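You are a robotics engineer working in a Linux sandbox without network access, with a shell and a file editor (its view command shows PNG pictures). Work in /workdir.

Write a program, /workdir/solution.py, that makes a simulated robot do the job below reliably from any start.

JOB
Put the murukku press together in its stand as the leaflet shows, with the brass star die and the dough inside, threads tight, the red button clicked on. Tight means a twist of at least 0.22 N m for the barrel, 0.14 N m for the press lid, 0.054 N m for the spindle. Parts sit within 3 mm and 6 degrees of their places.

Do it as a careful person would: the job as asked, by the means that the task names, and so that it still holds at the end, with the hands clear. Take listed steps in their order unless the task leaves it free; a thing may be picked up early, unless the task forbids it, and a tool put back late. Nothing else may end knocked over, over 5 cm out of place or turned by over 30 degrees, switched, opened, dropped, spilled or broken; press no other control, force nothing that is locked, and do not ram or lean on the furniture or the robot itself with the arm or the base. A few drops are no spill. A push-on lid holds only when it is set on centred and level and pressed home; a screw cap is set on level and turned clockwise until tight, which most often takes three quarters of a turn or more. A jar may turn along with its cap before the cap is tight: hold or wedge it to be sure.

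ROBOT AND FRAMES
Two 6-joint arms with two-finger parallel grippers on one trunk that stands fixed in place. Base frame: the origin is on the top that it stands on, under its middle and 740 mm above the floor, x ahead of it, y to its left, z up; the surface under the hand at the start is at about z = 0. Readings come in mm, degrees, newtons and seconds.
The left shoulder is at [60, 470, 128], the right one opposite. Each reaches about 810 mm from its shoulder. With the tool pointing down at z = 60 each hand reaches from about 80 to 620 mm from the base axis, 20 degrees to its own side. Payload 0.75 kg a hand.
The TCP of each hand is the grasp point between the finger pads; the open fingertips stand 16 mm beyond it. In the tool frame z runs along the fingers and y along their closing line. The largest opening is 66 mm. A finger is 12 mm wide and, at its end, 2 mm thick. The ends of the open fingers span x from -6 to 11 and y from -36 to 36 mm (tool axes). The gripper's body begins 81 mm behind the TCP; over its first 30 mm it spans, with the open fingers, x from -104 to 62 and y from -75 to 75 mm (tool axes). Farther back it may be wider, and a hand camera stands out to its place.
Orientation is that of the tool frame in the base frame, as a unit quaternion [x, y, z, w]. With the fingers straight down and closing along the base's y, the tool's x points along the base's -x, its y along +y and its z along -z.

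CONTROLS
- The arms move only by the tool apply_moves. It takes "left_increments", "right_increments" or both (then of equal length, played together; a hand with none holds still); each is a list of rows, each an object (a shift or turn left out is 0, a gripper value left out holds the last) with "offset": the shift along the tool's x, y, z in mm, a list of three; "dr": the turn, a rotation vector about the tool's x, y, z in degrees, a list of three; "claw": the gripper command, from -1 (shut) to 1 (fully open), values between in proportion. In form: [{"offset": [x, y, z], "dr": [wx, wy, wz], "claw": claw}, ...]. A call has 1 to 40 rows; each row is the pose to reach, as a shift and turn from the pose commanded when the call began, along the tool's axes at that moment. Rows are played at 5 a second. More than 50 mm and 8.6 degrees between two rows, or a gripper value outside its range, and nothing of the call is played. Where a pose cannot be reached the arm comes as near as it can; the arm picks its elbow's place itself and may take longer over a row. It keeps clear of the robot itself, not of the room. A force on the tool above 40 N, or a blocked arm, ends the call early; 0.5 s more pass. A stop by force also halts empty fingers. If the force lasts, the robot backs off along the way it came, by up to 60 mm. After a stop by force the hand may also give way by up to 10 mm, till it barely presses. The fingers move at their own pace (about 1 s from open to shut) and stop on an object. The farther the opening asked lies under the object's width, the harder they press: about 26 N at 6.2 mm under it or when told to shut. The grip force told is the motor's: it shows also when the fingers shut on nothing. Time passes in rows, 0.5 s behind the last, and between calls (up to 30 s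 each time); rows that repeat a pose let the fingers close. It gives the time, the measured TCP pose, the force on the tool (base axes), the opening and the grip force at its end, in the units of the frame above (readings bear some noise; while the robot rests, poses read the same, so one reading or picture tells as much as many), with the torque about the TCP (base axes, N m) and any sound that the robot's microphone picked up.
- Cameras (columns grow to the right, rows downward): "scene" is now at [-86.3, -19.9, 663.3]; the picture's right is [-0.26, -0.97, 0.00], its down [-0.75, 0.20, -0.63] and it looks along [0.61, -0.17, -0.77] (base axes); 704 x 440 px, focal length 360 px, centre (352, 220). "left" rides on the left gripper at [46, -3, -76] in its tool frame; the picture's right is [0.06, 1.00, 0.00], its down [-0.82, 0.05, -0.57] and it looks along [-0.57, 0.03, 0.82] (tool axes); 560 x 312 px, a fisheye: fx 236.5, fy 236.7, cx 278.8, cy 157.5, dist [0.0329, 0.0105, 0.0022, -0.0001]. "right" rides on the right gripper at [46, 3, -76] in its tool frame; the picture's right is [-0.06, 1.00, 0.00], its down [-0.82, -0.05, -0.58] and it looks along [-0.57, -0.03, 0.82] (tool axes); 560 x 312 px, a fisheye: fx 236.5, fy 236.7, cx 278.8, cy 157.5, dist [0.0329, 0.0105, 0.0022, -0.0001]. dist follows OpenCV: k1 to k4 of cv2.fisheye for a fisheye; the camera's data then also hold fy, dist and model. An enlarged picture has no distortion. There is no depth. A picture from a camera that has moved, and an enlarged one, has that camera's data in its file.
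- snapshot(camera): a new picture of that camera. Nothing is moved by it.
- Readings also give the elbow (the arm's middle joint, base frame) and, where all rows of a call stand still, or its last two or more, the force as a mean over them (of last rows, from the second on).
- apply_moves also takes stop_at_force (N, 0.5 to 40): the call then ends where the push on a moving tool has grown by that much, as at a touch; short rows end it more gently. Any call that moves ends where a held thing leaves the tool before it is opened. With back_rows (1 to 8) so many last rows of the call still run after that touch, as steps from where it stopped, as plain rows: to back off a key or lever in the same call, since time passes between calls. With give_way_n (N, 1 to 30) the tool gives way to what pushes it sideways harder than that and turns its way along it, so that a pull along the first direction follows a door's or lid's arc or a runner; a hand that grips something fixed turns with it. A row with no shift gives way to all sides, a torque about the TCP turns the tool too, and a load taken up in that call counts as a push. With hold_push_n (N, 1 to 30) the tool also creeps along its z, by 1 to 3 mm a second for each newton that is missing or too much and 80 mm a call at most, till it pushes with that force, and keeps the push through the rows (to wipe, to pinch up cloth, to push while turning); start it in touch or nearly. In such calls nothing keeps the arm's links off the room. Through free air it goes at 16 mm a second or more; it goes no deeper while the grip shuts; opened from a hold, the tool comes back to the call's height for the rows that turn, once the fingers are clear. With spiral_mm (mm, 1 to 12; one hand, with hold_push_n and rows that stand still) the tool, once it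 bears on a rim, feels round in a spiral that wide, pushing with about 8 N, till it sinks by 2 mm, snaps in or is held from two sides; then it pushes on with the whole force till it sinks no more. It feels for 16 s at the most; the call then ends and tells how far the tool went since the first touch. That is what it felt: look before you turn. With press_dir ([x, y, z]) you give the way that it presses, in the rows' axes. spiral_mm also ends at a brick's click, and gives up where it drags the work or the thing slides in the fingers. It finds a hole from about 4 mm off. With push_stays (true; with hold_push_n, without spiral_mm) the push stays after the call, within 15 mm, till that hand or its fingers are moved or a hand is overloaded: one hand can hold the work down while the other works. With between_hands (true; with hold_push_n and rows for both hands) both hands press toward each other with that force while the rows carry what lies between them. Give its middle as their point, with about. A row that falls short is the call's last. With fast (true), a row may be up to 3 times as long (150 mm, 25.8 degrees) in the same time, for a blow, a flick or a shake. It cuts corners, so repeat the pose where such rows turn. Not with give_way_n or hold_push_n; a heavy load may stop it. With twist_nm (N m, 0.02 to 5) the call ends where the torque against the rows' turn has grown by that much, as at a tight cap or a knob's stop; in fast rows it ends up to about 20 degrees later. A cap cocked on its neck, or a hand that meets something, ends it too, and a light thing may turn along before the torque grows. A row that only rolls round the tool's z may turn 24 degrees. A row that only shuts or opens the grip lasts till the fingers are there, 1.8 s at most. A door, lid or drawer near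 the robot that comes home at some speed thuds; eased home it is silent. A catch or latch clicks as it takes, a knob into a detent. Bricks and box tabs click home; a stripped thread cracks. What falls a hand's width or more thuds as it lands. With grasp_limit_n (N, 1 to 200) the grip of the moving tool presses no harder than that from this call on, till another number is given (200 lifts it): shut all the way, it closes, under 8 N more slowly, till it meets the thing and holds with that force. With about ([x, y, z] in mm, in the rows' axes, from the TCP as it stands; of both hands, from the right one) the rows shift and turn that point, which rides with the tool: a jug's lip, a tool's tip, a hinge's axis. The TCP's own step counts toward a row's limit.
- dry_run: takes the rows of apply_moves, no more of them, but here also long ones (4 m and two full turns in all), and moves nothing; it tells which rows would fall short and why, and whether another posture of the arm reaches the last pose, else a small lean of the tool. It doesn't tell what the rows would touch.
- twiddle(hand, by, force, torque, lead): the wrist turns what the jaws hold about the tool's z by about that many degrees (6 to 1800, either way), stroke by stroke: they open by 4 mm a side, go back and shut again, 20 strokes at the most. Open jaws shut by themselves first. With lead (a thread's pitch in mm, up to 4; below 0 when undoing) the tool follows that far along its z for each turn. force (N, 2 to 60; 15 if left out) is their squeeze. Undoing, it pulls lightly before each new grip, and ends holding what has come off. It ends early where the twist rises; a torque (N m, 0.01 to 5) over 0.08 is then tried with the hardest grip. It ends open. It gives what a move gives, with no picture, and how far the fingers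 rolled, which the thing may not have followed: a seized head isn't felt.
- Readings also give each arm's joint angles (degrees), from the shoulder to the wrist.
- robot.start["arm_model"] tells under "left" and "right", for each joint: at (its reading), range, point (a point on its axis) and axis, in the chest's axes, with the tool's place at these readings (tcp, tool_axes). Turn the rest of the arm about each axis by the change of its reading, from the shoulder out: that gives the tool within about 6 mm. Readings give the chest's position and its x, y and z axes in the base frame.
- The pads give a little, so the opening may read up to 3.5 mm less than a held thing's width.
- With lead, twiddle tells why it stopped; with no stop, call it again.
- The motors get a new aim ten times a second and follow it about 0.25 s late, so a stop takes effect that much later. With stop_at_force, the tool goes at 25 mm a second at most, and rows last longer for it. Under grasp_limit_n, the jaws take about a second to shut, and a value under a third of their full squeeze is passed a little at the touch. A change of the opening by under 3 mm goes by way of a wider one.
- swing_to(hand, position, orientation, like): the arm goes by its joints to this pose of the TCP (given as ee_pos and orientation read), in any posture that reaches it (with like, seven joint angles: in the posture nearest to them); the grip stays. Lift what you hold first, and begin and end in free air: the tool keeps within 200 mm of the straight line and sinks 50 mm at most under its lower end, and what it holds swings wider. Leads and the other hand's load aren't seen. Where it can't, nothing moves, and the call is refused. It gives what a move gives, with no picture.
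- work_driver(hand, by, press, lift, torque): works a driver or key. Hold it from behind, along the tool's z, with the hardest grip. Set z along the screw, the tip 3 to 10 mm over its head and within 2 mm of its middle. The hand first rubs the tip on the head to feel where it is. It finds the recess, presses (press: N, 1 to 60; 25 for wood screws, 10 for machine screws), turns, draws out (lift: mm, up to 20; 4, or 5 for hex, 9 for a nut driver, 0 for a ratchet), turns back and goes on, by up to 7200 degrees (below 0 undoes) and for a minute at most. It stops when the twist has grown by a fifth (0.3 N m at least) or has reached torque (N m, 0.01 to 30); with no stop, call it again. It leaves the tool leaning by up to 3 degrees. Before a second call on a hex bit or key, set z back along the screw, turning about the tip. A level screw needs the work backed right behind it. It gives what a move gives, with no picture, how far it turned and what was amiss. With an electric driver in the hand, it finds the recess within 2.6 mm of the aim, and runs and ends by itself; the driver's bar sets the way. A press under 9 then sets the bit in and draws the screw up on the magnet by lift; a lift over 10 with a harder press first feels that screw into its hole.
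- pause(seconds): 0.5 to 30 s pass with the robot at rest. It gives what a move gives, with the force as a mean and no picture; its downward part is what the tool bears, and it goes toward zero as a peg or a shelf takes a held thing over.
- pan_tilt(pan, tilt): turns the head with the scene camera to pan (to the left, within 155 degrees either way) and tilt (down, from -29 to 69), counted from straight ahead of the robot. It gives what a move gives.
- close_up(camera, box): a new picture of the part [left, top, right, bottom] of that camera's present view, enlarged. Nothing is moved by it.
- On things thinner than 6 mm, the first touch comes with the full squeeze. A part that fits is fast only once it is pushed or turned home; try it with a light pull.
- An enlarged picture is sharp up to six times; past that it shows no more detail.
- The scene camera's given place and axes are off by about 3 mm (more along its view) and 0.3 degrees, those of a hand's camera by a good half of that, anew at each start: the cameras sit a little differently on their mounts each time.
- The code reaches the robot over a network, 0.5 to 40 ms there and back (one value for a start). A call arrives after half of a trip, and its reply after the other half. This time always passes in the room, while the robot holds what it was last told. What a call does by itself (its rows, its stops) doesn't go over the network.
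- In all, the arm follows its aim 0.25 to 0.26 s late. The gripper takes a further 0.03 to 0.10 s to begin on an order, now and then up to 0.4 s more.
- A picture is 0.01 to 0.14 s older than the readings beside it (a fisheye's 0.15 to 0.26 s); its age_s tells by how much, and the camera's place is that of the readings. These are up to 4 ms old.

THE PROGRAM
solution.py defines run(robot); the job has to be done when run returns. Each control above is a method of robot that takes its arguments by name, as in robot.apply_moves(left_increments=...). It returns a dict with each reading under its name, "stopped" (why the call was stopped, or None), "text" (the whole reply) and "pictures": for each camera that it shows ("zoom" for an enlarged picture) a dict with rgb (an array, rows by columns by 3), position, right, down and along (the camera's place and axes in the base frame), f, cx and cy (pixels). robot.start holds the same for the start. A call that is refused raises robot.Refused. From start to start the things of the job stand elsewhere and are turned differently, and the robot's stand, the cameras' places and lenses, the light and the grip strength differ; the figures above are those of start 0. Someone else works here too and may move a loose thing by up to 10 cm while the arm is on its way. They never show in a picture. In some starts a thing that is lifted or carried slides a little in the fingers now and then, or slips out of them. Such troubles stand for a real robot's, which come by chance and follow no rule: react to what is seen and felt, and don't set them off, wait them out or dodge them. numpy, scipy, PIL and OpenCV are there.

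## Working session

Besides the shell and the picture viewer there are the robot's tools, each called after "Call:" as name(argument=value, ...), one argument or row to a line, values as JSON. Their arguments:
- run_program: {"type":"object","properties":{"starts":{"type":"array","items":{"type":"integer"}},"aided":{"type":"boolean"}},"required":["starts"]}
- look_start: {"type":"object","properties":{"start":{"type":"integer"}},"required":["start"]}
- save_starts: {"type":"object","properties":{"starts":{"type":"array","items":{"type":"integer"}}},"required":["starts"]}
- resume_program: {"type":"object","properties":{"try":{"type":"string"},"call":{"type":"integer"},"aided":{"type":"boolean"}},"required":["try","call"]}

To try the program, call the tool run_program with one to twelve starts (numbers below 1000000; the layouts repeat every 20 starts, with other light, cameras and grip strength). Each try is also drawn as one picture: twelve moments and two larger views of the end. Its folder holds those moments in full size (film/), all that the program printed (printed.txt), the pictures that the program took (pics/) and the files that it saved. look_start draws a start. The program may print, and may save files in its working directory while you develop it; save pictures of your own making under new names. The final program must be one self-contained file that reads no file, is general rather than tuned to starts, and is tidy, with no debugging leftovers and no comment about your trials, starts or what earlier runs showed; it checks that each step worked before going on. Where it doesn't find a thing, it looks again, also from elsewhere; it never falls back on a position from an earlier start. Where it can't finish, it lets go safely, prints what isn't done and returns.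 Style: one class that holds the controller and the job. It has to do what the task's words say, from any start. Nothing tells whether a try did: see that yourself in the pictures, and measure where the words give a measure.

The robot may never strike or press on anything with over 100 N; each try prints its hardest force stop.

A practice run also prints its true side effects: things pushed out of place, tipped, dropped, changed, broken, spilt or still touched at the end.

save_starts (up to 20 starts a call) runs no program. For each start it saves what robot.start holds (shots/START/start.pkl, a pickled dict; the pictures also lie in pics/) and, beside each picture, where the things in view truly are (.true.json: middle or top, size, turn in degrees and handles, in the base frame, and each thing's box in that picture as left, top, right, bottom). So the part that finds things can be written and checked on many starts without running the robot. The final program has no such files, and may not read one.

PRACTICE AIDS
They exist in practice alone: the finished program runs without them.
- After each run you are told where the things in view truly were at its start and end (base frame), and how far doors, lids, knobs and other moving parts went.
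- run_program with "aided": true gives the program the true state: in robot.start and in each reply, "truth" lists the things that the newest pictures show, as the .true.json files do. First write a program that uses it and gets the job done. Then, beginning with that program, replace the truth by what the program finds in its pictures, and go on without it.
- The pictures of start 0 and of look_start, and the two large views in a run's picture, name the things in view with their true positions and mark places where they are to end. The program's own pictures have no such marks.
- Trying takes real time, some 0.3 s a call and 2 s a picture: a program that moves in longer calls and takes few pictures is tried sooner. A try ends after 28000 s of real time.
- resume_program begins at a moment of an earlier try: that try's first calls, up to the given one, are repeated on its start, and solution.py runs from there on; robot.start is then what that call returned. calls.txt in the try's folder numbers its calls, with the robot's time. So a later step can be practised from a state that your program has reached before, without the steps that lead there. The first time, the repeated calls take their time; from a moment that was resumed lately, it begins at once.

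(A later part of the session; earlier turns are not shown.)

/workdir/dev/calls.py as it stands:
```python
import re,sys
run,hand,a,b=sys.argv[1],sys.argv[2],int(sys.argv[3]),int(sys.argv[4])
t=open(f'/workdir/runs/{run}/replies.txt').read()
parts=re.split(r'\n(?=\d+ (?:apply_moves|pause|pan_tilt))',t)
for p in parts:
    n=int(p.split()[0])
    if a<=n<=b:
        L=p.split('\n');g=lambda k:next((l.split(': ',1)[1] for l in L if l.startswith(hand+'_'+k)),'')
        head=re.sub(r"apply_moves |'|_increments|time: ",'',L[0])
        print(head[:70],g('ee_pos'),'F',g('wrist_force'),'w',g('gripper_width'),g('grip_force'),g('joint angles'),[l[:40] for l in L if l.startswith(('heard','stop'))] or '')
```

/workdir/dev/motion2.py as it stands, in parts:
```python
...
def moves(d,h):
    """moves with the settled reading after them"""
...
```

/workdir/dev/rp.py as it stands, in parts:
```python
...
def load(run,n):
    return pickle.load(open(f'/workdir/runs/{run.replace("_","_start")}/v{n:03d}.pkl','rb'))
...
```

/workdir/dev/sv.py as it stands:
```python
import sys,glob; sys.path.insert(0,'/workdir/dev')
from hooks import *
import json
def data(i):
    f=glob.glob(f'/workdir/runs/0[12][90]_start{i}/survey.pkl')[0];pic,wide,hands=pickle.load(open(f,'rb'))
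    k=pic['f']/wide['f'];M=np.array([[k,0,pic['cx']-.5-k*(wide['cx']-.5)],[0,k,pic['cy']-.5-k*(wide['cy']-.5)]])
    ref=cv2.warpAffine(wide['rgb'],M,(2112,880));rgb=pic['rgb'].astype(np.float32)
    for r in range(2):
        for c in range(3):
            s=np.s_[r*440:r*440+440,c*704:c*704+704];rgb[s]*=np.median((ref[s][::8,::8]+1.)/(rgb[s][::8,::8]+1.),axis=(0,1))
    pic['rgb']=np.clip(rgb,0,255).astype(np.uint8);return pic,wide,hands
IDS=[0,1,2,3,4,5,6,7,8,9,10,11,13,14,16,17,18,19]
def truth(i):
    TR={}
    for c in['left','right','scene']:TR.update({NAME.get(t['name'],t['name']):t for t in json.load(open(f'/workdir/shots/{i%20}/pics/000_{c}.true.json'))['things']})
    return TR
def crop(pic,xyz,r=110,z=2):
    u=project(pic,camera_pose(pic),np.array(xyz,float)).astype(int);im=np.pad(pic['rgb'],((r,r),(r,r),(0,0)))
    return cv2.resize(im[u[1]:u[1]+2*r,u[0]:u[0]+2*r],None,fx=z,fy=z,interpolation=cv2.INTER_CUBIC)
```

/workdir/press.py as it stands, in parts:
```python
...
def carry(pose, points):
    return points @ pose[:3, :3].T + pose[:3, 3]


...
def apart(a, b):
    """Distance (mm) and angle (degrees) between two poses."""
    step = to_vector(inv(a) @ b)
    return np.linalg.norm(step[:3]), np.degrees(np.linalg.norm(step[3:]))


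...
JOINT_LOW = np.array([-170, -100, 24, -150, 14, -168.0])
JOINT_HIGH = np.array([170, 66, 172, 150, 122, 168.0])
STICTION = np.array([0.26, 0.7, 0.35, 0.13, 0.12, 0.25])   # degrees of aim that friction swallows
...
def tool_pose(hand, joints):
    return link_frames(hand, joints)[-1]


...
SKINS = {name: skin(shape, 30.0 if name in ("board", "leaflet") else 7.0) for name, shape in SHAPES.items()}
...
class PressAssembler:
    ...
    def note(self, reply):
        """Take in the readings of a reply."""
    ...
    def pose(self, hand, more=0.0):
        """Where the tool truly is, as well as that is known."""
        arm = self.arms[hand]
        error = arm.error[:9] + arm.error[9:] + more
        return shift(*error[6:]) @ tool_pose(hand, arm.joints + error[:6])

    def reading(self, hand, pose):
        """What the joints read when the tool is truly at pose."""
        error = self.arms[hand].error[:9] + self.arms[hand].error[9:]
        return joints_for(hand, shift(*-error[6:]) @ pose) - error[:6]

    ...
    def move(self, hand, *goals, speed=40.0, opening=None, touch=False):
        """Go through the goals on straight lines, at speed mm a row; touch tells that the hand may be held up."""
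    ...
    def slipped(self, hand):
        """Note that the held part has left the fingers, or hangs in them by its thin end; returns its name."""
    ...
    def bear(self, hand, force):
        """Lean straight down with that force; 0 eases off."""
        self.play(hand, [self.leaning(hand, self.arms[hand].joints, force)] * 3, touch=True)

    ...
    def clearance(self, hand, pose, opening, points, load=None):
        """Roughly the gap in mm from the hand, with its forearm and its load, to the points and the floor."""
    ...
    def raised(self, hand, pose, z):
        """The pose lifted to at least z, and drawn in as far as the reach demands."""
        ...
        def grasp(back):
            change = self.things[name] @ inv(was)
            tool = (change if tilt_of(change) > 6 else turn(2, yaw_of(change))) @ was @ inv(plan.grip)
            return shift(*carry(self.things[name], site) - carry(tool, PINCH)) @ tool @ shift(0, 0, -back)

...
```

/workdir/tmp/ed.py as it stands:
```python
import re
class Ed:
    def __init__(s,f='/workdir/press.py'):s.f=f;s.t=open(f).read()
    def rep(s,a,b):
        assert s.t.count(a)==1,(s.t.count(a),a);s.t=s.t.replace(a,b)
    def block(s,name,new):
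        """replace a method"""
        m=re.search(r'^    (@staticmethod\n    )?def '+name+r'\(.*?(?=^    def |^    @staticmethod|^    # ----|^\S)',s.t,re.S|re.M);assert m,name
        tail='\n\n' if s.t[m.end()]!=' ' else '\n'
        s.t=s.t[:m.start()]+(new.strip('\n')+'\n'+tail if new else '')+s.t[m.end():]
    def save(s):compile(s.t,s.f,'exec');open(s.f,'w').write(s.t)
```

View /workdir/tmp/a.png

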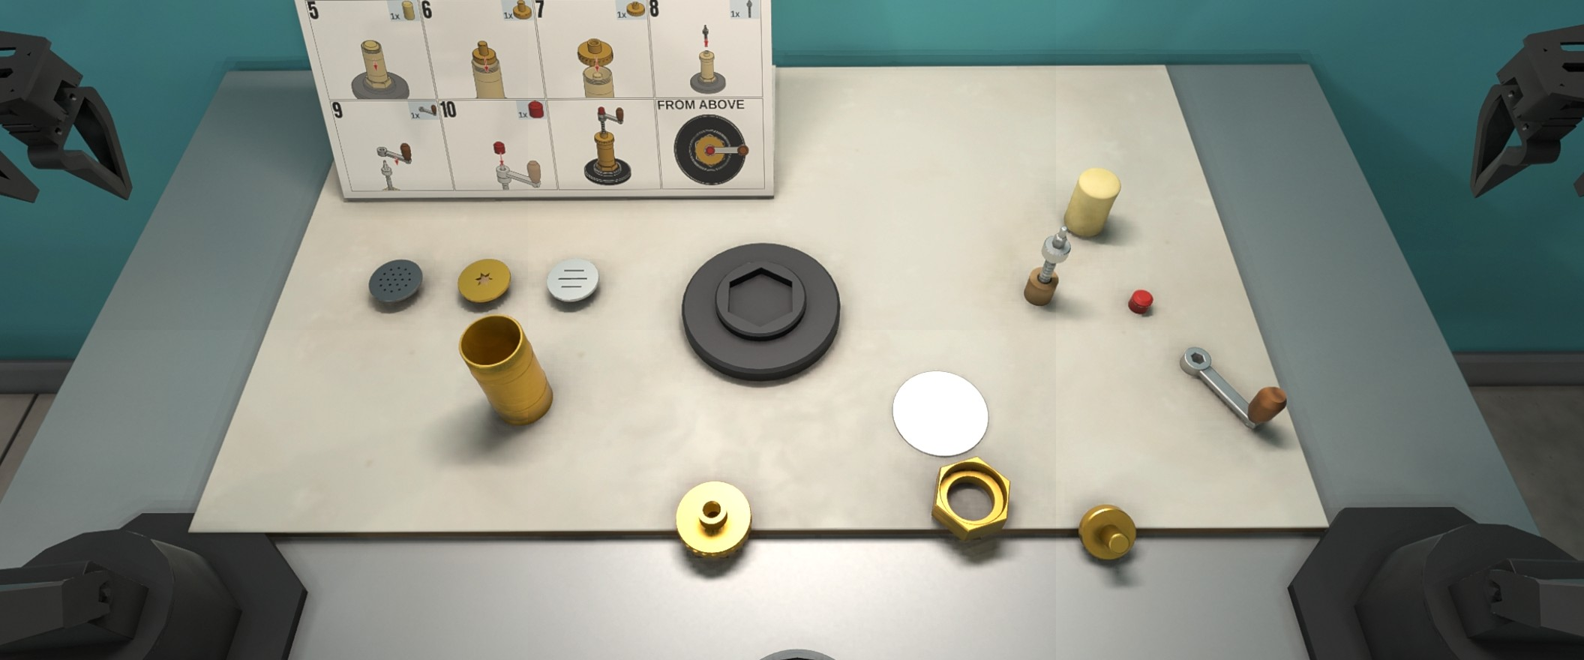

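```bash
cd /workdir; cat runs/025_start53/printed.txt | head -40; tail -8 runs/025_start53/log.txt | cut -c1-250; for d in runs/025*; do grep "CHECK button" $d/log.txt | tail -1 | cut -c1-200; done
```

```text
c756 t1251 v140 fed F[-0.4, -0.6, 2.1] Mz0.09 w17.1 [343.1 27.1 233.0] tilt -0.6,-0.1 yaw 60  button:T[346.0, 30.0] z[232.0, 248.0] y159 t1
c757 t1255 v140   bear 3 F[-5.3, -8.0, -1.8] Mz0.08 w17.1 [342.9 26.7 228.9] tilt -0.3,0.4 yaw 60 
c758 t1256 v140   bear 5 F[1.2, 2.0, 11.9] Mz0.08 w17.1 [342.9 27.4 227.9] tilt -0.3,0.3 yaw 60 heard: snap
c759 t1257 v140   bear 0 F[2.4, 6.9, 9.3] Mz0.08 w17.1 [343.3 27.7 228.1] tilt -0.4,0.1 yaw 60 
c766 t1262 v141 CHECK button (array([-0. , -0.1,  0.3]), np.float64(1.5)) T[345.0, 30.0] z[227.0, 243.0] y159 t0
c766 t1262 v141 recover [(None, 65.6), (None, 32.0)]
The press is put together.
c769 t1274 v141 END cpu 344
c782 t1276 v153 CHECK button (array([-0.2,  0.1, -0.2]), np.float64(0.9)) T[394.0, 80.0] z[227.0, 243.0] y-134 t0
c817 t1332 v155 CHECK button (array([-0.2, -0.1,  0.3]), np.float64(1.2)) T[395.0, 80.0] z[227.0, 243.0] y-169 t0
c703 t1144 v135 CHECK button (array([-0.1, -0. ,  0.3]), np.float64(1.4)) T[395.0, 80.0] z[227.0, 243.0] y118 t0
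c796 t1335 v148 CHECK button (array([-0. ,  0.3,  0.1]), np.float64(1.0)) T[395.0, 30.0] z[227.0, 243.0] y2 t0
c861 t1423 v163 CHECK button (array([-0.1,  0.2,  0.2]), np.float64(1.8)) T[395.0, 30.0] z[227.0, 243.0] y-38 t0
c778 t1252 v150 CHECK button (array([ 0. ,  0.3, -0.3]), np.float64(1.4)) T[395.0, 80.0] z[227.0, 243.0] y-80 t0
c783 t1256 v148 CHECK button (array([-0. ,  0.1,  0.2]), np.float64(1.2)) T[395.0, 80.0] z[227.0, 243.0] y-96 t0
c766 t1262 v141 CHECK button (array([-0. , -0.1,  0.3]), np.float64(1.5)) T[345.0, 30.0] z[227.0, 243.0] y159 t0
c773 t1208 v138 CHECK button (array([ 0.2, -0. , -0.5]), np.float64(1.4)) T[395.0, -20.0] z[227.0, 243.0] y174 t0
c706 t1228 v136 CHECK button (array([-0., -0.,  0.]), np.float64(1.7)) T[395.0, 29.0] z[227.0, 243.0] y49 t0
c799 t1386 v146 CHECK button (array([-0. ,  0.3, -0.1]), np.float64(1.7)) T[395.0, 30.0] z[227.0, 243.0] y47 t0
```

```bash
cd /workdir; cat > tmp/e1.py <<'E'
import sys;sys.path.insert(0,'tmp')
from ed import Ed
e=Ed()
e.rep("STICTION = np.array([0.26, 0.7, 0.35, 0.13, 0.12, 0.25])   # degrees of aim that friction swallows",
      "STICTION = np.array([0.26, 0.7, 0.4, 0.13, 0.12, 0.25])    # degrees of aim that friction swallows")
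e.rep("""        lag = steps[-1] + slack - arm.joints
        arm.slack = lag if touch else np.clip(lag, -STICTION, STICTION)
        if np.abs(steps[-1] - before).max() < 5:
            arm.slack += 0.5 * np.clip(lag - arm.slack, -0.5, 0.5)
""","""        arm.slack = steps[-1] + slack - arm.joints
        if not touch:
            drift = 0.9 if np.abs(steps[-1] - before).max() > 8 else 0.5
            arm.slack = np.clip(arm.slack + drift * (slack - arm.slack), -MOST_SLACK, MOST_SLACK)
            if apart(tool_pose(hand, steps[-1]), tool_pose(hand, arm.joints))[0] > 30:
                arm.slack = steps[-1] + slack - arm.joints
                self.bear(hand, 0)
                raise RuntimeError(f"the {hand} arm is held up")
""")
e.rep("np.clip(arm.slack, -STICTION - 0.25, STICTION + 0.25)","np.clip(arm.slack, -MOST_SLACK, MOST_SLACK)")
e.rep("LASTING = np","MOST_SLACK = STICTION + 0.25\nLASTING = np")
e.rep("if (np.abs(arm.slack) > STICTION + 0.3).any():","if (np.abs(arm.slack) > MOST_SLACK + 0.05).any():")
e.block("calm",'''
    def calm(self, hand):
        """Wait till the arm is at rest, since a picture is older than the readings beside it."""
        arm = self.arms[hand]
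        for _ in range(6):
            before, aim = self.pose(hand), arm.joints + arm.slack
            self.note(self.robot.pause(seconds=0.5))
            arm.slack = aim - arm.joints
            if apart(before, self.pose(hand))[0] < 0.5:
                break
''')
e.rep("""                gap = min(self.clearance(hand, pose, opening, points) for pose in (tool, backed))
""","""                way_in = [self.raised(hand, backed, z) for z in np.arange(backed[2, 3] + 40, points[:, 2].max(), 40)]
                gap = min(self.clearance(hand, pose, opening, points) for pose in (tool, backed, *way_in))
""")
e.rep("""        self.move(hand, grasp(depth + 14), speed=15)
""","""        if self.clearance(hand, grasp(0), arm.opening, self.obstacles(but=name)) < -2:
            raise RuntimeError(f"the {name} needs another grip")
        self.move(hand, grasp(depth + 14), speed=15)
""")
e.block("obstacles",'''
    def obstacles(self, but=None):
        """Points all over the things that stand in the way."""
        return np.vstack([np.zeros((0, 3))] + [carry(pose, SKINS[name]) for name, pose in self.things.items()
                                               if name not in ("board", "mat", but)])
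''')
e.rep("self.pose(hand), self.obstacles(self.things)","self.pose(hand), self.obstacles()")
e.rep("others = self.obstacles({other: pose for other, pose in self.things.items() if other != name})","others = self.obstacles(but=name)")
e.rep("""        others = {other: pose for other, pose in self.things.items() if other != name}
        points = np.vstack([self.obstacles(others), carry""","""        points = np.vstack([self.obstacles(but=name), carry""")
e.rep("for tried in range(8):\n            try:","for tried in range(12):\n            try:")
e.save()
E
python3 tmp/e1.py; cat dev/t_plan.py; cat dev/t_topple.py; awk 'length>120{c++} END{print c}' press.py
```

```text
from sv import *
class Off(PressAssembler):
    def __init__(s,things):
        s.things=things;s.dead_ends=[];s.built=['stand'];s.arms={h:SimpleNamespace(error=np.zeros(18),held=None) for h in SIDE}
if __name__=='__main__':
  for i in [int(a) for a in sys.argv[1:]] or IDS:
    t0=time.process_time();s=Off(pickle.load(open(f'/workdir/tmp/things{i}.pkl','rb')));out=f'{i}'
    for n in STEPS:
        if n not in s.things:out+=f' |{n} NONE';s.things[n]=s.rest(n);s.built.append(n);continue
        for k in range(3):
            try:plan,direct=s.plan_bringing(n)
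            except RuntimeError as e:out+=f' |{n[:3]} FAIL';break
            out+=f' |{n[:3]} {plan.hand[0]}{plan.cost:.1f} p{180-tilt_of(plan.grip):.0f}'+('' if direct else ' RELAY')
            if direct:break
            s.things[n]=plan.place
        s.things[n]=s.rest(n)@shift(0,0,-THREADS[n].travel if n in THREADS else 0);s.built.append(n)
    print(out,f'{time.process_time()-t0:.0f}s',flush=True)
from t_plan import *
rng=np.random.default_rng(1)
for n in sys.argv[1:]:
  n=n.replace('_',' ')
  for tilt in [t for t in STEPS[n].toppled if abs(t)>60]+([0] if n=='star die' else []):
    out=f'{n} {tilt}:'
    for k in range(8):
        T=pickle.load(open('/workdir/tmp/things9.pkl','rb'));s=Off(T)
        for m in STEPS:
            if m==n:break
            T[m]=s.rest(m)@shift(0,0,-THREADS[m].travel if m in THREADS else 0);s.built.append(m)
        del T[n];pts=s.obstacles(T)
        while True:
            P=shift(rng.uniform(120,500),rng.uniform(-300,350),0)@turn(2,rng.uniform(0,360))@turn(0,tilt);B=carry(P,SKINS[n])
            if np.linalg.norm(pts[:,None,:2]-B[::5,:2],axis=2).min()>15:break
        P[2,3]+=(s.ground(B)-B[:,2]).max();T[n]=P;out+=f' |{P[0,3]:.0f},{P[1,3]:.0f}'
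        for j in range(3):
            try:plan,direct=s.plan_bringing(n)
            except RuntimeError as e:out+=' FAIL';break
            out+=f' {plan.hand[0]}{plan.cost:.1f}'
            if direct:break
            T[n]=plan.place
    print(out,flush=True)
17
```

```bash
cd /workdir; grep -h -o ".\{60\}short.\{120\}" runs/02[345]*/replies.txt | head -5; grep -l "short" runs/0*/replies.txt | head; python3 - <<'E'
import sys; sys.path.insert(0,'/workdir/dev')
from motion import *
A=pickle.load(open('/workdir/tmp/moves.pkl','rb'))
v=sorted([(apart(tool_pose(m.hand,m.goal),tool_pose(m.hand,m.q))[0],m.run_,m.hand,m.n,m.touch,m.goal[2].round(),m.short) for m in A],reverse=True)
for a in v[:25]:print(a)
E
```

```text
runs/021_start17/replies.txt
runs/022_start0/replies.txt
runs/022_start16/replies.txt
runs/022_start18/replies.txt
runs/023_start25/replies.txt
runs/023_start31/replies.txt
runs/024_start29/replies.txt
runs/024_start30/replies.txt
runs/024_start32/replies.txt
runs/025_start48/replies.txt
(np.float64(162.97206197952443), 'start48', 'left', 756, False, np.float64(29.0), True)
(np.float64(83.08599856233374), 'start38', 'left', 727, False, np.float64(53.0), False)
(np.float64(24.67104656347363), 'start54', 'right', 570, False, np.float64(21.0), False)
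(np.float64(21.408256857744007), 'start44', 'left', 417, False, np.float64(56.0), False)
(np.float64(20.316514198704535), 'start48', 'left', 560, False, np.float64(22.0), False)
(np.float64(20.20102876563385), 'start52', 'left', 563, False, np.float64(21.0), False)
(np.float64(16.739691724033435), 'start54', 'right', 627, False, np.float64(23.0), False)
(np.float64(16.71431777876633), 'start44', 'left', 498, False, np.float64(21.0), False)
(np.float64(16.385704879208994), 'start44', 'left', 429, False, np.float64(67.0), False)
(np.float64(16.191973728941782), 'start60', 'left', 490, False, np.float64(22.0), False)
(np.float64(16.04232898822626), 'start48', 'right', 695, False, np.float64(38.0), False)
(np.float64(15.867540015087023), 'start42', 'left', 539, False, np.float64(33.0), False)
(np.float64(15.70206792611227), 'start52', 'left', 510, False, np.float64(62.0), False)
(np.float64(15.486513834488491), 'start53', 'right', 758, True, np.float64(63.0), False)
(np.float64(15.47657639496855), 'start48', 'left', 763, False, np.float64(44.0), False)
(np.float64(15.331874266564828), 'start38', 'left', 759, False, np.float64(39.0), False)
(np.float64(15.315469659651004), 'start80', 'left', 359, False, np.float64(84.0), False)
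(np.float64(15.261792972542699), 'start54', 'right', 201, False, np.float64(21.0), False)
(np.float64(14.917924662998603), 'start49', 'left', 339, False, np.float64(60.0), False)
(np.float64(14.842246710249837), 'start54', 'right', 671, False, np.float64(23.0), False)
(np.float64(14.779395022514562), 'start49', 'left', 335, False, np.float64(63.0), False)
(np.float64(14.678564378241203), 'start44', 'left', 418, True, np.float64(85.0), False)
(np.float64(14.085454998870947), 'start49', 'left', 347, False, np.float64(51.0), False)
(np.float64(13.938339223135035), 'start42', 'left', 538, False, np.float64(33.0), False)
(np.float64(13.868767557343835), 'start42', 'right', 703, False, np.float64(68.0), False)
```

```bash
cd /workdir; grep -h "short" runs/02[2345]*/replies.txt | cut -c1-330 | head -20; python3 dev/motion.py 025_48 left 740 775 | cut -c1-230; python3 dev/calls.py 025_start48 left 745 765; grep -n "^c7[3-7]" runs/025_start48/log.txt | cut -c1-220
```

```text
left hand out of reach, approached as far as the arm can: row 5 (row 5: the arm can't take that pose from this posture; short by 7.0 mm and 4.0 degrees)
left hand out of reach, approached as far as the arm can: row 1 (row 1: the arm can't take that pose from this posture; short by 11.0 mm and 5.0 degrees)
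left hand out of reach, approached as far as the arm can: row 1 (row 1: the arm can't take that pose from this posture; short by 12.0 mm and 5.0 degrees)
left hand out of reach, approached as far as the arm can: row 1 (row 1: the arm can't take that pose from this posture; short by 13.0 mm and 6.0 degrees)
left hand out of reach, approached as far as the arm can: row 1 (row 1: the arm can't take that pose from this posture; short by 13.0 mm and 5.0 degrees)
left hand out of reach, approached as far as the arm can: row 1 (row 1: the arm can't take that pose from this posture; short by 13.0 mm and 5.0 degrees)
left hand out of reach, approached as far as the arm can: row 1 (row 1: the arm can't take that pose from this posture; short by 15.0 mm and 6.0 degrees)
left hand out of reach, approached as far as the arm can: row 1 (row 1: the arm can't take that pose from this posture; short by 15.0 mm and 6.0 degrees)
left hand out of reach, approached as far as the arm can: row 1 (row 1: the arm can't take that pose from this posture; short by 14.0 mm and 6.0 degrees)
left hand out of reach, approached as far as the arm can: row 1 (row 1: the arm can't take that pose from this posture; short by 14.0 mm and 6.0 degrees)
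left hand out of reach, approached as far as the arm can: row 1 (row 1: the arm can't take that pose from this posture; short by 14.0 mm and 5.0 degrees)
left hand out of reach, approached as far as the arm can: row 1 (row 1: the arm can't take that pose from this posture; short by 14.0 mm and 6.0 degrees)
left hand out of reach, approached as far as the arm can: row 35 (row 35: joint 4 at its end (1 is at the shoulder); short by 4.0 mm and 2.0 degrees)
left hand out of reach, approached as far as the arm can: row 20 (row 20: joint 4, 6 at its end (1 is at the shoulder); short by 5.0 mm and 3.0 degrees)
left hand out of reach, approached as far as the arm can: row 4 (row 4: joint 4, 6 at its end (1 is at the shoulder); short by 15.0 mm and 3.0 degrees)
left hand out of reach, approached as far as the arm can: row 9 (row 9: joint 4, 6 at its end (1 is at the shoulder); short by 15.0 mm and 2.0 degrees)
left hand out of reach, approached as far as the arm can: row 8 (row 8: joint 4, 6 at its end (1 is at the shoulder); short by 5.0 mm and 2.0 degrees)
left hand out of reach, approached as far as the arm can: row 4 (row 4: joint 4, 6 at its end (1 is at the shoulder); short by 14.0 mm and 3.0 degrees)
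left hand out of reach, approached as far as the arm can: row 8 (row 8: joint 4 at its end (1 is at the shoulder); short by 13.0 mm and 4.0 degrees)
left hand out of reach, approached as far as the arm can: row 4 (row 4: joint 4, 6 at its end (1 is at the shoulder); short by 7.0 mm and 3.0 degrees)
742 a28  seg3 lag [  0.65   1.42  -1.73  -0.70   0.69  -0.80] dq [ 36.21  42.57 -50.51  22.82] slack0 [  0.26   0.23  -0.35   0.12] err [  0.12   0.72  -0.12   0.41] T  
743 a28  seg3 lag [ -0.30  -0.77   2.22  -0.21  -1.20  -1.39] dq [ 30.02  46.91 -39.20   4.95] slack0 [  0.14  -0.02  -0.23  -0.29] err [  0.04   1.48  -0.62   0.64]  
744 p    seg3 lag [ -0.32  -0.89   2.49  -0.13  -1.29  -1.41] dq [  0.02   0.12  -0.27   0.08]  
747 a2   seg3 lag [  0.39  -1.60   1.53   0.25  -0.40  -1.06] dq [  0.23  -4.96  15.46 -11.33] slack0 [ -0.26  -0.70   0.27  -0.12] err [ -0.21   1.17   0.15  -0.43]  
748 p    seg3 lag [  0.34  -1.53   1.28   0.24  -0.21  -1.08] dq [  0.05  -0.07   0.25  -0.19]  
749 p    seg3 lag [  0.33  -1.51   1.26   0.23  -0.21  -1.09] dq [  0.01  -0.02   0.02  -0.00]  
751 a2   seg3 lag [  0.31  -1.26   0.87   0.29   0.05  -1.03] dq [  0.57  -2.13   5.14  -4.09] slack0 [  0.26  -0.70   0.20   0.12] err [  0.01  -0.22   0.46  -0.46]  
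752 p    seg3 lag [  0.30  -1.21   0.77   0.29   0.10  -1.04] dq [  0.01  -0.05   0.10  -0.05]  
754 a1   seg3 lag [  0.25  -0.91   0.40   0.16   0.34  -0.93] dq [  0.05  -0.30   0.37  -0.24]  
755 a3   seg3 lag [  0.23  -1.54   0.32   0.23   0.03  -0.43] dq [  0.00  -0.99  -4.24   5.58] slack0 [  0.25  -0.48  -0.11   0.23] err [  0.00   0.42  -0.18   0.22]  
756 a34  seg3 lag [ -9.09  -2.04  -2.65 -16.71 -28.60 143.84] dq [  0.15 -11.34 -16.24  26.74] slack0 [  0.25  -0.70  -0.17  -0.10] err [  8.55   2.85   1.06  29.27] short 
757 p    seg3 lag [ -9.12  -2.14  -2.29 -16.76 -28.84 143.74] dq [  0.03   0.11  -0.36   0.24]  
758 p    seg3 lag [ -9.13  -1.91  -2.65 -16.68 -28.56 143.79] dq [  0.01  -0.24   0.36  -0.29]  
761 a40  seg3 lag [ 11.09  12.09 -27.95 -39.12  24.22 159.15] dq [ -9.63 -12.00  21.81 -30.66] slack0 [ -0.26  -0.70  -0.35  -0.12] err [  0.40   0.02   1.61  -0.78] T  
762 a20  seg3 lag [ 10.94  21.20 -44.74 -27.64  54.68 158.71] dq [ -0.18  -2.70   4.21 -11.66] slack0 [ -0.66  -0.72  -1.26   0.66] err [  0.20  -0.21   2.00  -0.91] T  
763 a21  seg3 lag [  5.57   1.96  -8.60   5.19  44.80 -192.94] dq [  2.73   5.18  -8.35   0.82] slack0 [  0.06  -0.49  -2.35   0.79] err [  0.80  -0.81   3.28  -1.28]  
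764 a2   seg3 lag [  7.11   1.11  -7.33   7.32  46.04 -190.62] dq [ -0.76   1.66  -4.62   2.32] slack0 [ -0.26   0.70  -0.35   0.12] err [  0.04   0.81  -1.30   0.81]  
765 a1   seg3 lag [  7.35   6.09 -18.07   6.56  52.99 -190.69] dq [ -0.07  -0.38   1.04  -1.03] slack0 [ -0.28  -0.11   0.60  -0.37] err [ -0.03   0.43  -0.26  -0.22]  
766 a1   seg3 lag [  6.89   8.45 -22.61   6.04  55.11 -191.91] dq [ -0.02  -0.47   0.75  -0.35] slack0 [ -0.23  -0.91   0.48   0.10] err [ -0.05  -0.04   0.49  -0.57]  
767 a1   seg3 lag [  6.69   1.98  -8.85   6.61  46.33 -192.08] dq [  0.00   0.51  -1.08   1.12] slack0 [  0.28  -0.66  -0.14   0.37] err [ -0.04   0.47  -0.58   0.55]  
768 p    seg3 lag [  6.65   2.02  -8.94   6.69  46.46 -192.12] dq [  0.04  -0.05   0.09  -0.13]  
770 a4   seg3 lag [  6.36  11.56 -27.39   7.81  61.10 -192.80] dq [  0.29  -3.31   8.32  -7.36] slack0 [  0.28   0.23   0.23  -0.28] err [ -0.13   0.35  -0.31   0.18] T  
771 p    seg3 lag [  6.35  11.58 -27.44   7.82  61.13 -192.81] dq [  0.01  -0.02   0.06  -0.03]  
773 a1   seg3 lag [  6.24  12.04 -28.14   8.30  61.99 -192.71] dq [  0.06  -0.14   0.41  -0.48] slack0 [  0.39  -1.05   0.66  -0.30] err [ -0.14   0.58  -0.78   0.58]  
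774 a1   seg3 lag [  6.09  13.33 -30.51   8.26  63.22 -192.64] dq [  0.12  -0.22   0.34  -0.13] slack0 [  0.33  -0.95   0.60  -0.37] err [ -0.03   0.36  -0.44   0.45]  
775 p    seg3 lag [  6.08  13.37 -30.57   8.26  63.24 -192.65] dq [  0.00  -0.04   0.06  -0.02]  
747 {left: 2} 1259.3 [272.6, -5.4, 36.5] F [9.0, -16.4, -2.2] w 43.9 0.1 [62.0, 52.6, 0.0, 44.4, 10.4, 98.3, -136.5] 
748 pause {seconds: 0.5} 1260.4 [272.0, -5.4, 35.9] F [9.6, -16.6, -1.0] w 43.9 0.1 [62.0, 52.6, 0.0, 44.7, 10.4, 98.1, -136.5] 
749 pause {seconds: 0.5} 1261.4 [271.9, -5.4, 36.0] F [8.2, -14.9, -0.7] w 43.9 0.0 [62.1, 52.5, 0.0, 44.8, 10.4, 98.1, -136.5] 
751 {left: 2} 1264.8 [264.8, -4.4, 29.6] F [8.2, -15.8, -0.6] w 43.9 0.1 [62.6, 50.3, 0.0, 50.0, 10.5, 93.9, -137.2] 
752 pause {seconds: 0.5} 1265.8 [264.6, -4.3, 29.6] F [8.0, -15.1, -1.0] w 43.9 0.0 [62.6, 50.2, 0.0, 50.2, 10.5, 93.8, -137.2] 
754 {left: 1, grasp_limit_n: 200} 1268.1 [263.7, -4.5, 30.6] F [7.6, -15.0, -0.1] w 21.7 27.7 [62.6, 50.0, 0.0, 50.5, 10.7, 93.7, -137.3] 
755 {left: 3} 1269.3 [263.7, -4.1, 62.7] F [-0.4, 1.1, -5.0] w 21.7 28.2 [62.7, 48.8, 0.0, 46.5, 10.7, 99.0, -136.5] 
756 {left: 34} 1271.3 [236.0, 44.3, 253.4] F [-4.4, 8.3, -6.7] w 21.7 27.9 [62.8, 37.7, 0.0, 30.0, 13.5, 125.9, -130.1] 
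757 pause {seconds: 0.5} 1272.4 [235.7, 44.3, 254.2] F [-4.0, 8.4, -7.0] w 21.7 28.4 [62.8, 37.7, 0.0, 29.7, 13.6, 126.1, -130.0] 
758 pause {seconds: 0.5} 1273.4 [235.7, 44.3, 254.4] F [-4.7, 8.4, -6.1] w 21.7 27.8 [62.8, 37.7, 0.0, 29.7, 13.6, 126.1, -130.0] 
761 {left: 40} 1286.1 [310.7, 33.9, 250.1] F [4.0, -7.2, 2.0] w 21.7 27.9 [53.3, 25.5, 0.0, 51.8, 17.6, 95.3, -65.0] 
762 {left: 20} 1290.7 [350.2, 30.9, 251.8] F [3.9, -4.0, -1.7] w 21.7 27.9 [53.1, 22.9, 0.0, 55.7, 9.2, 83.9, -27.9] 
763 {left: 21} 1295.5 [384.1, 22.9, 252.2] F [-8.5, 11.6, -5.6] w 21.7 28.4 [55.8, 28.0, 0.0, 47.6, -4.8, 84.5, 14.8] 
764 {left: 2} 1296.4 [395.1, 25.3, 262.4] F [-8.5, 12.2, -8.3] w 21.7 28.4 [55.0, 29.7, 0.0, 42.9, -5.6, 86.8, 14.8] 
765 {left: 1} 1297.2 [395.0, 24.4, 260.8] F [10.1, -14.0, 6.3] w 21.7 28.1 [55.0, 29.3, 0.0, 44.0, -5.3, 85.8, 14.8] 
12:c74 t104 v15 took F[0.6, 0.9, -6.6] Mz-0.07 w53.7 [231.2 189.1 46.2] tilt -0.3,0.5 yaw 15  cup:T[226.0, 192.0] z[46.0, 70.0] y136 t0
69:c733 t1221 v138   bear 2 F[-1.5, -2.8, 8.2] Mz-0.08 w20.5 [269.3 -2.6 16.9] tilt -0.1,-0.6 yaw 160 
70:c734 t1222 v138   bear 0 F[-1.9, -6.3, 6.2] Mz-0.1 w20.5 [269.4 -2.6 16.9] tilt -0.1,-0.6 yaw 160 
71:c739 t1225 v139 PLAN crank direct 4.00 left [54. 32. 39. -5. 90. 15.] pitch 20
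72:c755 t1269 v142 took F[-0.4, 1.1, -5.0] Mz-0.08 w21.7 [270.9 -2.2 43.5] tilt 0.7,-0.4 yaw 161  crank:T[236.0, 10.0] z[44.0, 92.0] y161 t2
73:c772 t1306 v145 fed F[8.7, -12.5, 5.5] Mz0.07 w21.7 [401.7 27.9 229.3] tilt 0.6,-0.3 yaw -38  crank:T[422.0, 10.0] z[229.0, 277.0] y-39 t1
74:c778 t1322 v146   bear 2 F[-0.1, 3.2, 1.6] Mz-0.08 w21.7 [400.9 27.3 217.4] tilt 0.2,-0.4 yaw -37 
```

```bash
cd /workdir; grep -h "short" runs/02[45]*/replies.txt | cut -c1-430; awk '/^756 /{f=1} /^757 /{f=0} f' runs/025_start48/replies.txt | cut -c1-300; python3 - <<'E'
import pickle
s=pickle.load(open('/workdir/shots/0/start.pkl','rb'))
for j in s['arm_model']['left']['joints'] if 'joints' in s['arm_model']['left'] else [s['arm_model']['left']]:print(j)
E
```

```text
left hand out of reach, approached as far as the arm can: row 7 (row 7: joint 5 at its end (1 is at the shoulder); short by 25.0 mm and 0.0 degrees)
left hand out of reach, approached as far as the arm can: row 21 (row 21: joint 5 at its end (1 is at the shoulder); short by 12.0 mm and 5.0 degrees)
left hand out of reach, approached as far as the arm can: row 6 (row 6: joint 5 at its end (1 is at the shoulder); short by 12.0 mm and 0.0 degrees)
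left hand out of reach, approached as far as the arm can: row 6 (row 6: joint 5 at its end (1 is at the shoulder); short by 8.0 mm and 0.0 degrees)
left hand out of reach, approached as far as the arm can: row 6 (row 6: joint 5 at its end (1 is at the shoulder); short by 9.0 mm and 1.0 degrees)
756 apply_moves {'left_increments': 34} time: 1271.3
left_ee_pos: [236.0, 44.3, 253.4]
left_orientation: [0.973, -0.167, -0.151, -0.041]
left_wrist_force: [-4.4, 8.3, -6.7]
left_torque: [-0.11, -0.13, -0.04]
left_gripper_width: 21.7
left_grip_force: 27.9
left_joint angles: [62.8, 37.7, 0.0, 30.0, 13.5, 125.9, -130.1]
left_elbow: [165.2, 263.6, 332.6]
left hand out of reach, approached as far as the arm can: row 6 (row 6: joint 5 at its end (1 is at the shoulder); short by 9.0 mm and 1.0 degrees)
right_ee_pos: [292.7, -471.7, 233.3]
right_orientation: [0.041, 0.994, 0.045, 0.095]
right_wrist_force: [1.5, -0.7, 0.7]
right_torque: [0.0, 0.01, 0.09]
right_gripper_width: 66.1
right_grip_force: 0.1
right_joint angles: [-5.4, -31.3, 0.0, 118.8, 5.8, 81.9, -1.1]
right_elbow: [-42.6, -459.3, 414.5]
left joints allow a turn about the tool's z of: [40.0, -300.0]
chest position: [-0.0, -0.1, 128.1]
chest axes: [[1.0, 0.0, 0.0], [0.0, 1.0, 0.0], [0.0, 0.0, 1.0]]
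head pan, tilt: [0.1, 56.9]
{'at': [62.51, 34.39, 0.0, 33.15, 0.08, 113.81, 62.05], 'range': [[-175.0, 175.0], [-104.0, 70.0], [0.0, 0.0], [2.0, 178.0], [-175.0, 175.0], [-105.0, 126.0], [-175.0, 175.0]], 'point': [[60.0, 470.0, -48.0], [60.0, 470.0, 0.0], [60.0, 470.0, 0.0], [160.9, 276.1, 214.0], [246.2, 112.2, 290.4], [288.9, 30.2, 328.6], [287.6, 32.3, 223.9]], 'axis': [[0.0, 0.0, -1.0], [0.8871, 0.4616, 0.0], [0.0, 0.0, 0.0], [0.8871, 0.4616, 0.0], [-0.4266, 0.8198, -0.3821], [0.8873, 0.4612, -0.0013], [0.0119, -0.0202, 0.9997]], 'slides': [False, False, False, False, False, False, False], 'tcp': [286.6, 34.2, 128.9], 'tool_axes': [[-0.9999, 0.0076, 0.0113], [0.0078, 0.9998, 0.0201], [-0.0112, 0.0202, -0.9997]]}
```

```bash
cd /workdir; cat > tmp/e2.py <<'E'
import sys;sys.path.insert(0,'tmp')
from ed import Ed
e=Ed()
a=e.t.index("        arm.slack = steps[-1] + slack - arm.joints\n        if not touch:");b=e.t.index("    def slipped(")
e.t=e.t[:a]+'''        cut_short = "out of reach" in self.reply["text"]
        arm.slack = np.zeros(6) if cut_short else steps[-1] + slack - arm.joints
        if cut_short or not touch:
            if apart(tool_pose(hand, steps[-1]), tool_pose(hand, arm.joints))[0] > 35:
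                raise RuntimeError(f"the {hand} arm does not get where it should")
            unsure = 0.9 if np.abs(steps[-1] - before).max() > 8 else 0.5
            arm.slack = np.clip(arm.slack + unsure * (slack - arm.slack), -MOST_SLACK, MOST_SLACK)

'''+e.t[b:]
e.rep("""            if self.reading(hand, pose)[2] > JOINT_LOW[2]:
                break
            pose = inward @ pose""","""            joints = self.reading(hand, pose)
            if joints[2] > JOINT_LOW[2] and joints[4] < JOINT_HIGH[4]:
                break
            pose = inward @ pose""")
e.save()
E
python3 tmp/e2.py; sed -i 's/pts=s.obstacles(T)/pts=s.obstacles()/' dev/t_topple.py; awk 'length>120{print NR": "length": "$0}' press.py; cat dev/sv.py | head -20; time python3 dev/t_plan.py
```

```text
< truncated: earlier output is in /tmp/bash_jobs.1000/9e5516d6d6e6/stdout >
ce, places, how.grasp, pitches).cost for place in aside[::2]])
1318: 134:             relays = [self.plan_carry(name, source, aside, grasp, range(-60, 61, 10)) for grasp in (how.righting, how.grasp) if grasp]
1331: 129:             self.travel(hand, shift(300, -480 * SIDE[hand], 240) @ pointing(0, 10), opening=None if self.arms[hand].held else 66)
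1520: 121:             goals = [shift(radius * np.cos(k), radius * np.sin(k), 14 - k / 6) @ place @ turn(2, rock * np.sin(0.37 * k))
import sys,glob; sys.path.insert(0,'/workdir/dev')
from hooks import *
import json
def data(i):
    f=glob.glob(f'/workdir/runs/0[12][90]_start{i}/survey.pkl')[0];pic,wide,hands=pickle.load(open(f,'rb'))
    k=pic['f']/wide['f'];M=np.array([[k,0,pic['cx']-.5-k*(wide['cx']-.5)],[0,k,pic['cy']-.5-k*(wide['cy']-.5)]])
    ref=cv2.warpAffine(wide['rgb'],M,(2112,880));rgb=pic['rgb'].astype(np.float32)
    for r in range(2):
        for c in range(3):
            s=np.s_[r*440:r*440+440,c*704:c*704+704];rgb[s]*=np.median((ref[s][::8,::8]+1.)/(rgb[s][::8,::8]+1.),axis=(0,1))
    pic['rgb']=np.clip(rgb,0,255).astype(np.uint8);return pic,wide,hands
IDS=[0,1,2,3,4,5,6,7,8,9,10,11,13,14,16,17,18,19]
def truth(i):
    TR={}
    for c in['left','right','scene']:TR.update({NAME.get(t['name'],t['name']):t for t in json.load(open(f'/workdir/shots/{i%20}/pics/000_{c}.true.json'))['things']})
    return TR
def crop(pic,xyz,r=110,z=2):
    u=project(pic,camera_pose(pic),np.array(xyz,float)).astype(int);im=np.pad(pic['rgb'],((r,r),(r,r),(0,0)))
    return cv2.resize(im[u[1]:u[1]+2*r,u[0]:u[0]+2*r],None,fx=z,fy=z,interpolation=cv2.INTER_CUBIC)
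0 |cup l3.8 p10 |sta l3.0 p10 |bar l1.9 p10 |dou r2.0 p30 |pis l2.6 p10 |lid r3.7 p20 |spi r3.3 p30 |cra r7.0 p50 RELAY |cra l3.0 p20 |but l2.2 p20 34s
1 |cup l3.9 p10 |sta l2.9 p10 |bar l1.9 p10 |dou l1.2 p10 |pis l2.9 p20 |lid l3.4 p20 |spi l4.5 p50 |cra r1.2 p10 RELAY |cra l1.8 p20 |but r4.6 p40 35s
2 |cup l3.7 p10 |sta l2.9 p10 |bar l1.9 p10 |dou r3.9 p40 |pis l2.7 p10 |lid l3.4 p20 |spi l4.5 p50 |cra r1.2 p10 RELAY |cra l3.2 p20 |but r5.3 p40 45s
3 |cup l3.9 p20 |sta l3.0 p0 |bar l1.9 p10 |dou r2.9 p40 |pis l2.5 p10 |lid r5.2 p30 |spi l4.5 p50 |cra l2.3 p30 |but r5.1 p40 16s
4 |cup l3.7 p10 |sta l2.9 p10 |bar l1.9 p10 |dou l1.2 p10 |pis l2.5 p10 |lid r5.2 p30 |spi l4.5 p50 |cra r1.2 p10 RELAY |cra l1.9 p20 |button NONE 43s
5 |cup l3.8 p10 |sta l2.9 p10 |bar l1.9 p10 |dou l1.4 p20 |pis r4.4 p30 |lid l4.1 p30 |spi l4.5 p50 |cra r1.3 p10 RELAY |cra l2.7 p20 |but l1.8 p20 23s
6 |cup l3.8 p10 |sta l2.9 p10 |bar l1.9 p10 |dou r1.9 p30 |pis l2.8 p10 |lid l3.3 p10 |spi r3.0 p30 |cra r1.2 p10 RELAY |cra l3.1 p30 |but l2.2 p30 39s
7 |cup l3.8 p10 |sta l2.9 p10 |bar l1.9 p10 |dou l1.2 p10 |pis r5.0 p30 |lid l3.2 p10 |spi l4.5 p50 |cra r1.2 p10 RELAY |cra l2.4 p20 |but l1.8 p20 48s
8 |cup l3.8 p10 |sta l2.9 p10 |bar l1.9 p10 |dou r2.1 p30 |pis r3.4 p20 |lid r3.9 p20 |spi r4.1 p40 |cra r1.7 p20 RELAY |cra l4.1 p20 |but l2.2 p30 22s
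9 |cup l3.7 p10 |sta l2.9 p10 |bar l1.9 p10 |dou r3.5 p40 |pis l2.9 p20 |lid l4.2 p30 |spi l4.5 p50 |cra r1.5 p20 RELAY |cra l3.2 p20 |but l1.8 p20 25s
10 |cup l3.8 p10 |sta l2.9 p10 |bar l1.9 p10 |dou l1.2 p10 |pis r5.0 p30 |lid l4.1 p30 |spi l4.5 p50 |cra r1.3 p10 RELAY |cra l3.2 p20 |but l1.8 p20 32s
11 |cup l3.9 p10 |sta l2.9 p10 |bar l6.0 p50 |dou l1.2 p10 |pis r4.4 p30 |lid l3.4 p20 |spi l4.5 p50 |cra r1.3 p10 RELAY |cra l3.2 p20 |but l3.1 p20 48s
13 |cup r3.8 p10 |sta l2.9 p10 |bar l1.9 p10 |dou r1.3 p20 |pis r3.3 p20 |lid l3.1 p10 |spi r2.2 p30 |cra r1.2 p10 RELAY |cra l2.0 p20 |but r3.1 p30 43s
14 |cup l3.7 p10 |sta l2.9 p10 |bar l2.1 p20 |dou r1.4 p20 |pis r3.5 p20 |lid r3.4 p20 |spi r2.3 p30 |cra r3.0 p30 |but r2.8 p30 16s
16 |cup l3.8 p10 |sta l2.9 p10 |bar l1.9 p10 |dou r1.5 p20 |pis r2.8 p20 |lid l3.1 p10 |spi r2.3 p30 |cra r4.3 p30 |but r2.2 p30 21s
17 |cup l3.8 p10 |sta l2.9 p10 |bar l1.9 p10 |dou l1.5 p20 |pis l2.9 p20 |lid r4.7 p30 |spi l4.5 p50 |cra r1.2 p10 RELAY |cra l2.5 p20 |but r5.4 p40 42s
Still running in the background as job /tmp/bash_jobs.1000/9e5516d6d6e6 (pid 11575).
```

```bash
cd /workdir; sleep 45; tail -3 /tmp/bash_jobs.1000/9e5516d6d6e6/stdout; awk 'length>120{print NR": "length": "$0}' press.py
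```

```text
16 |cup l3.8 p10 |sta l2.9 p10 |bar l1.9 p10 |dou r1.5 p20 |pis r2.8 p20 |lid l3.1 p10 |spi r2.3 p30 |cra r4.3 p30 |but r2.2 p30 21s
17 |cup l3.8 p10 |sta l2.9 p10 |bar l1.9 p10 |dou l1.5 p20 |pis l2.9 p20 |lid r4.7 p30 |spi l4.5 p50 |cra r1.2 p10 RELAY |cra l2.5 p20 |but r5.4 p40 42s
18 |cup l3.7 p10 |sta l2.9 p10 |bar l1.9 p10 |dou l1.2 p10 |pis r4.9 p30 |lid l3.3 p10 |spi l4.5 p50 |cra r1.2 p10 RELAY |cra l2.2 p20 |but l2.2 p20 40s
192: 123:     "lid": [cone(28.4, 0.5, 14, 28.1), cone(11, 14, 28), cone(5.5, 26.3, 28, 7, hole=True), cone(5.5, 9, 26.3, hole=True)],
213: 124:             hit = (z > z0 - ends) & (z < z1 + ends) & (np.hypot(points[..., 0] - solid.x, points[..., 1]) < radius + margin)
376: 125:         grid = ((pixels + side * normals[:, ::-1] * [1, -1])[:, None] + steps[:, None] * normals[:, None]).astype(np.float32)
377: 121:         profile = profile + cv2.remap(smooth(picture), grid, None, cv2.INTER_LINEAR, borderMode=cv2.BORDER_REPLICATE) / 3
402: 125:             maps.append(cv2.GaussianBlur(cv2.dilate(clear, np.ones((3, 3), np.uint8)) if spread > 2 else clear, (0, 0), 0.8))
515: 126:         merit = np.mean([edge_support(picture, seen(picture, local, draws), normals, max(2.0, 0.9 * width * scatter)) @ weight
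849: 126:             whole["rgb"][row * height:(row + 1) * height, column * width:(column + 1) * width] = np.minimum(sharp * gain, 255)
879: 121:             self.things.update({"spindle": self.things["holder"], "star die": self.things["pedestal"] @ shift(0, 0, 12)})
984: 123:         _, _, boxes, centres = cv2.connectedComponentsWithStats(cv2.morphologyEx(patches, cv2.MORPH_OPEN, np.ones((3, 3))))
1006: 122:         link = unknown(pose @ shift(*middle), (4, 4, 0.1), (0, 0, 8)) if upright else unknown(pose @ shift(*middle), 3, 8)
1011: 127:         refuted = sum(other == name and np.abs(carry(place, SKINS[name]).mean(0) - carry(pose, SKINS[name]).mean(0)).max() < 12
1263: 121:             for sides in [[side] for side in grasp.sides] if len(grasp.sides) < 3 or grasp.site[0, 3] else [grasp.sides]:
1272: 121:                     setting, k = self.cheapest(hand, name, [(place @ inv(grip), place) for place in places], opening - 8,
1316: 121:                 costs = np.array([self.plan_carry(name, place, places, how.grasp, pitches).cost for place in aside[::2]])
1318: 134:             relays = [self.plan_carry(name, source, aside, grasp, range(-60, 61, 10)) for grasp in (how.righting, how.grasp) if grasp]
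1331: 129:             self.travel(hand, shift(300, -480 * SIDE[hand], 240) @ pointing(0, 10), opening=None if self.arms[hand].held else 66)
1520: 121:             goals = [shift(radius * np.cos(k), radius * np.sin(k), 14 - k / 6) @ place @ turn(2, rock * np.sin(0.37 * k))
```

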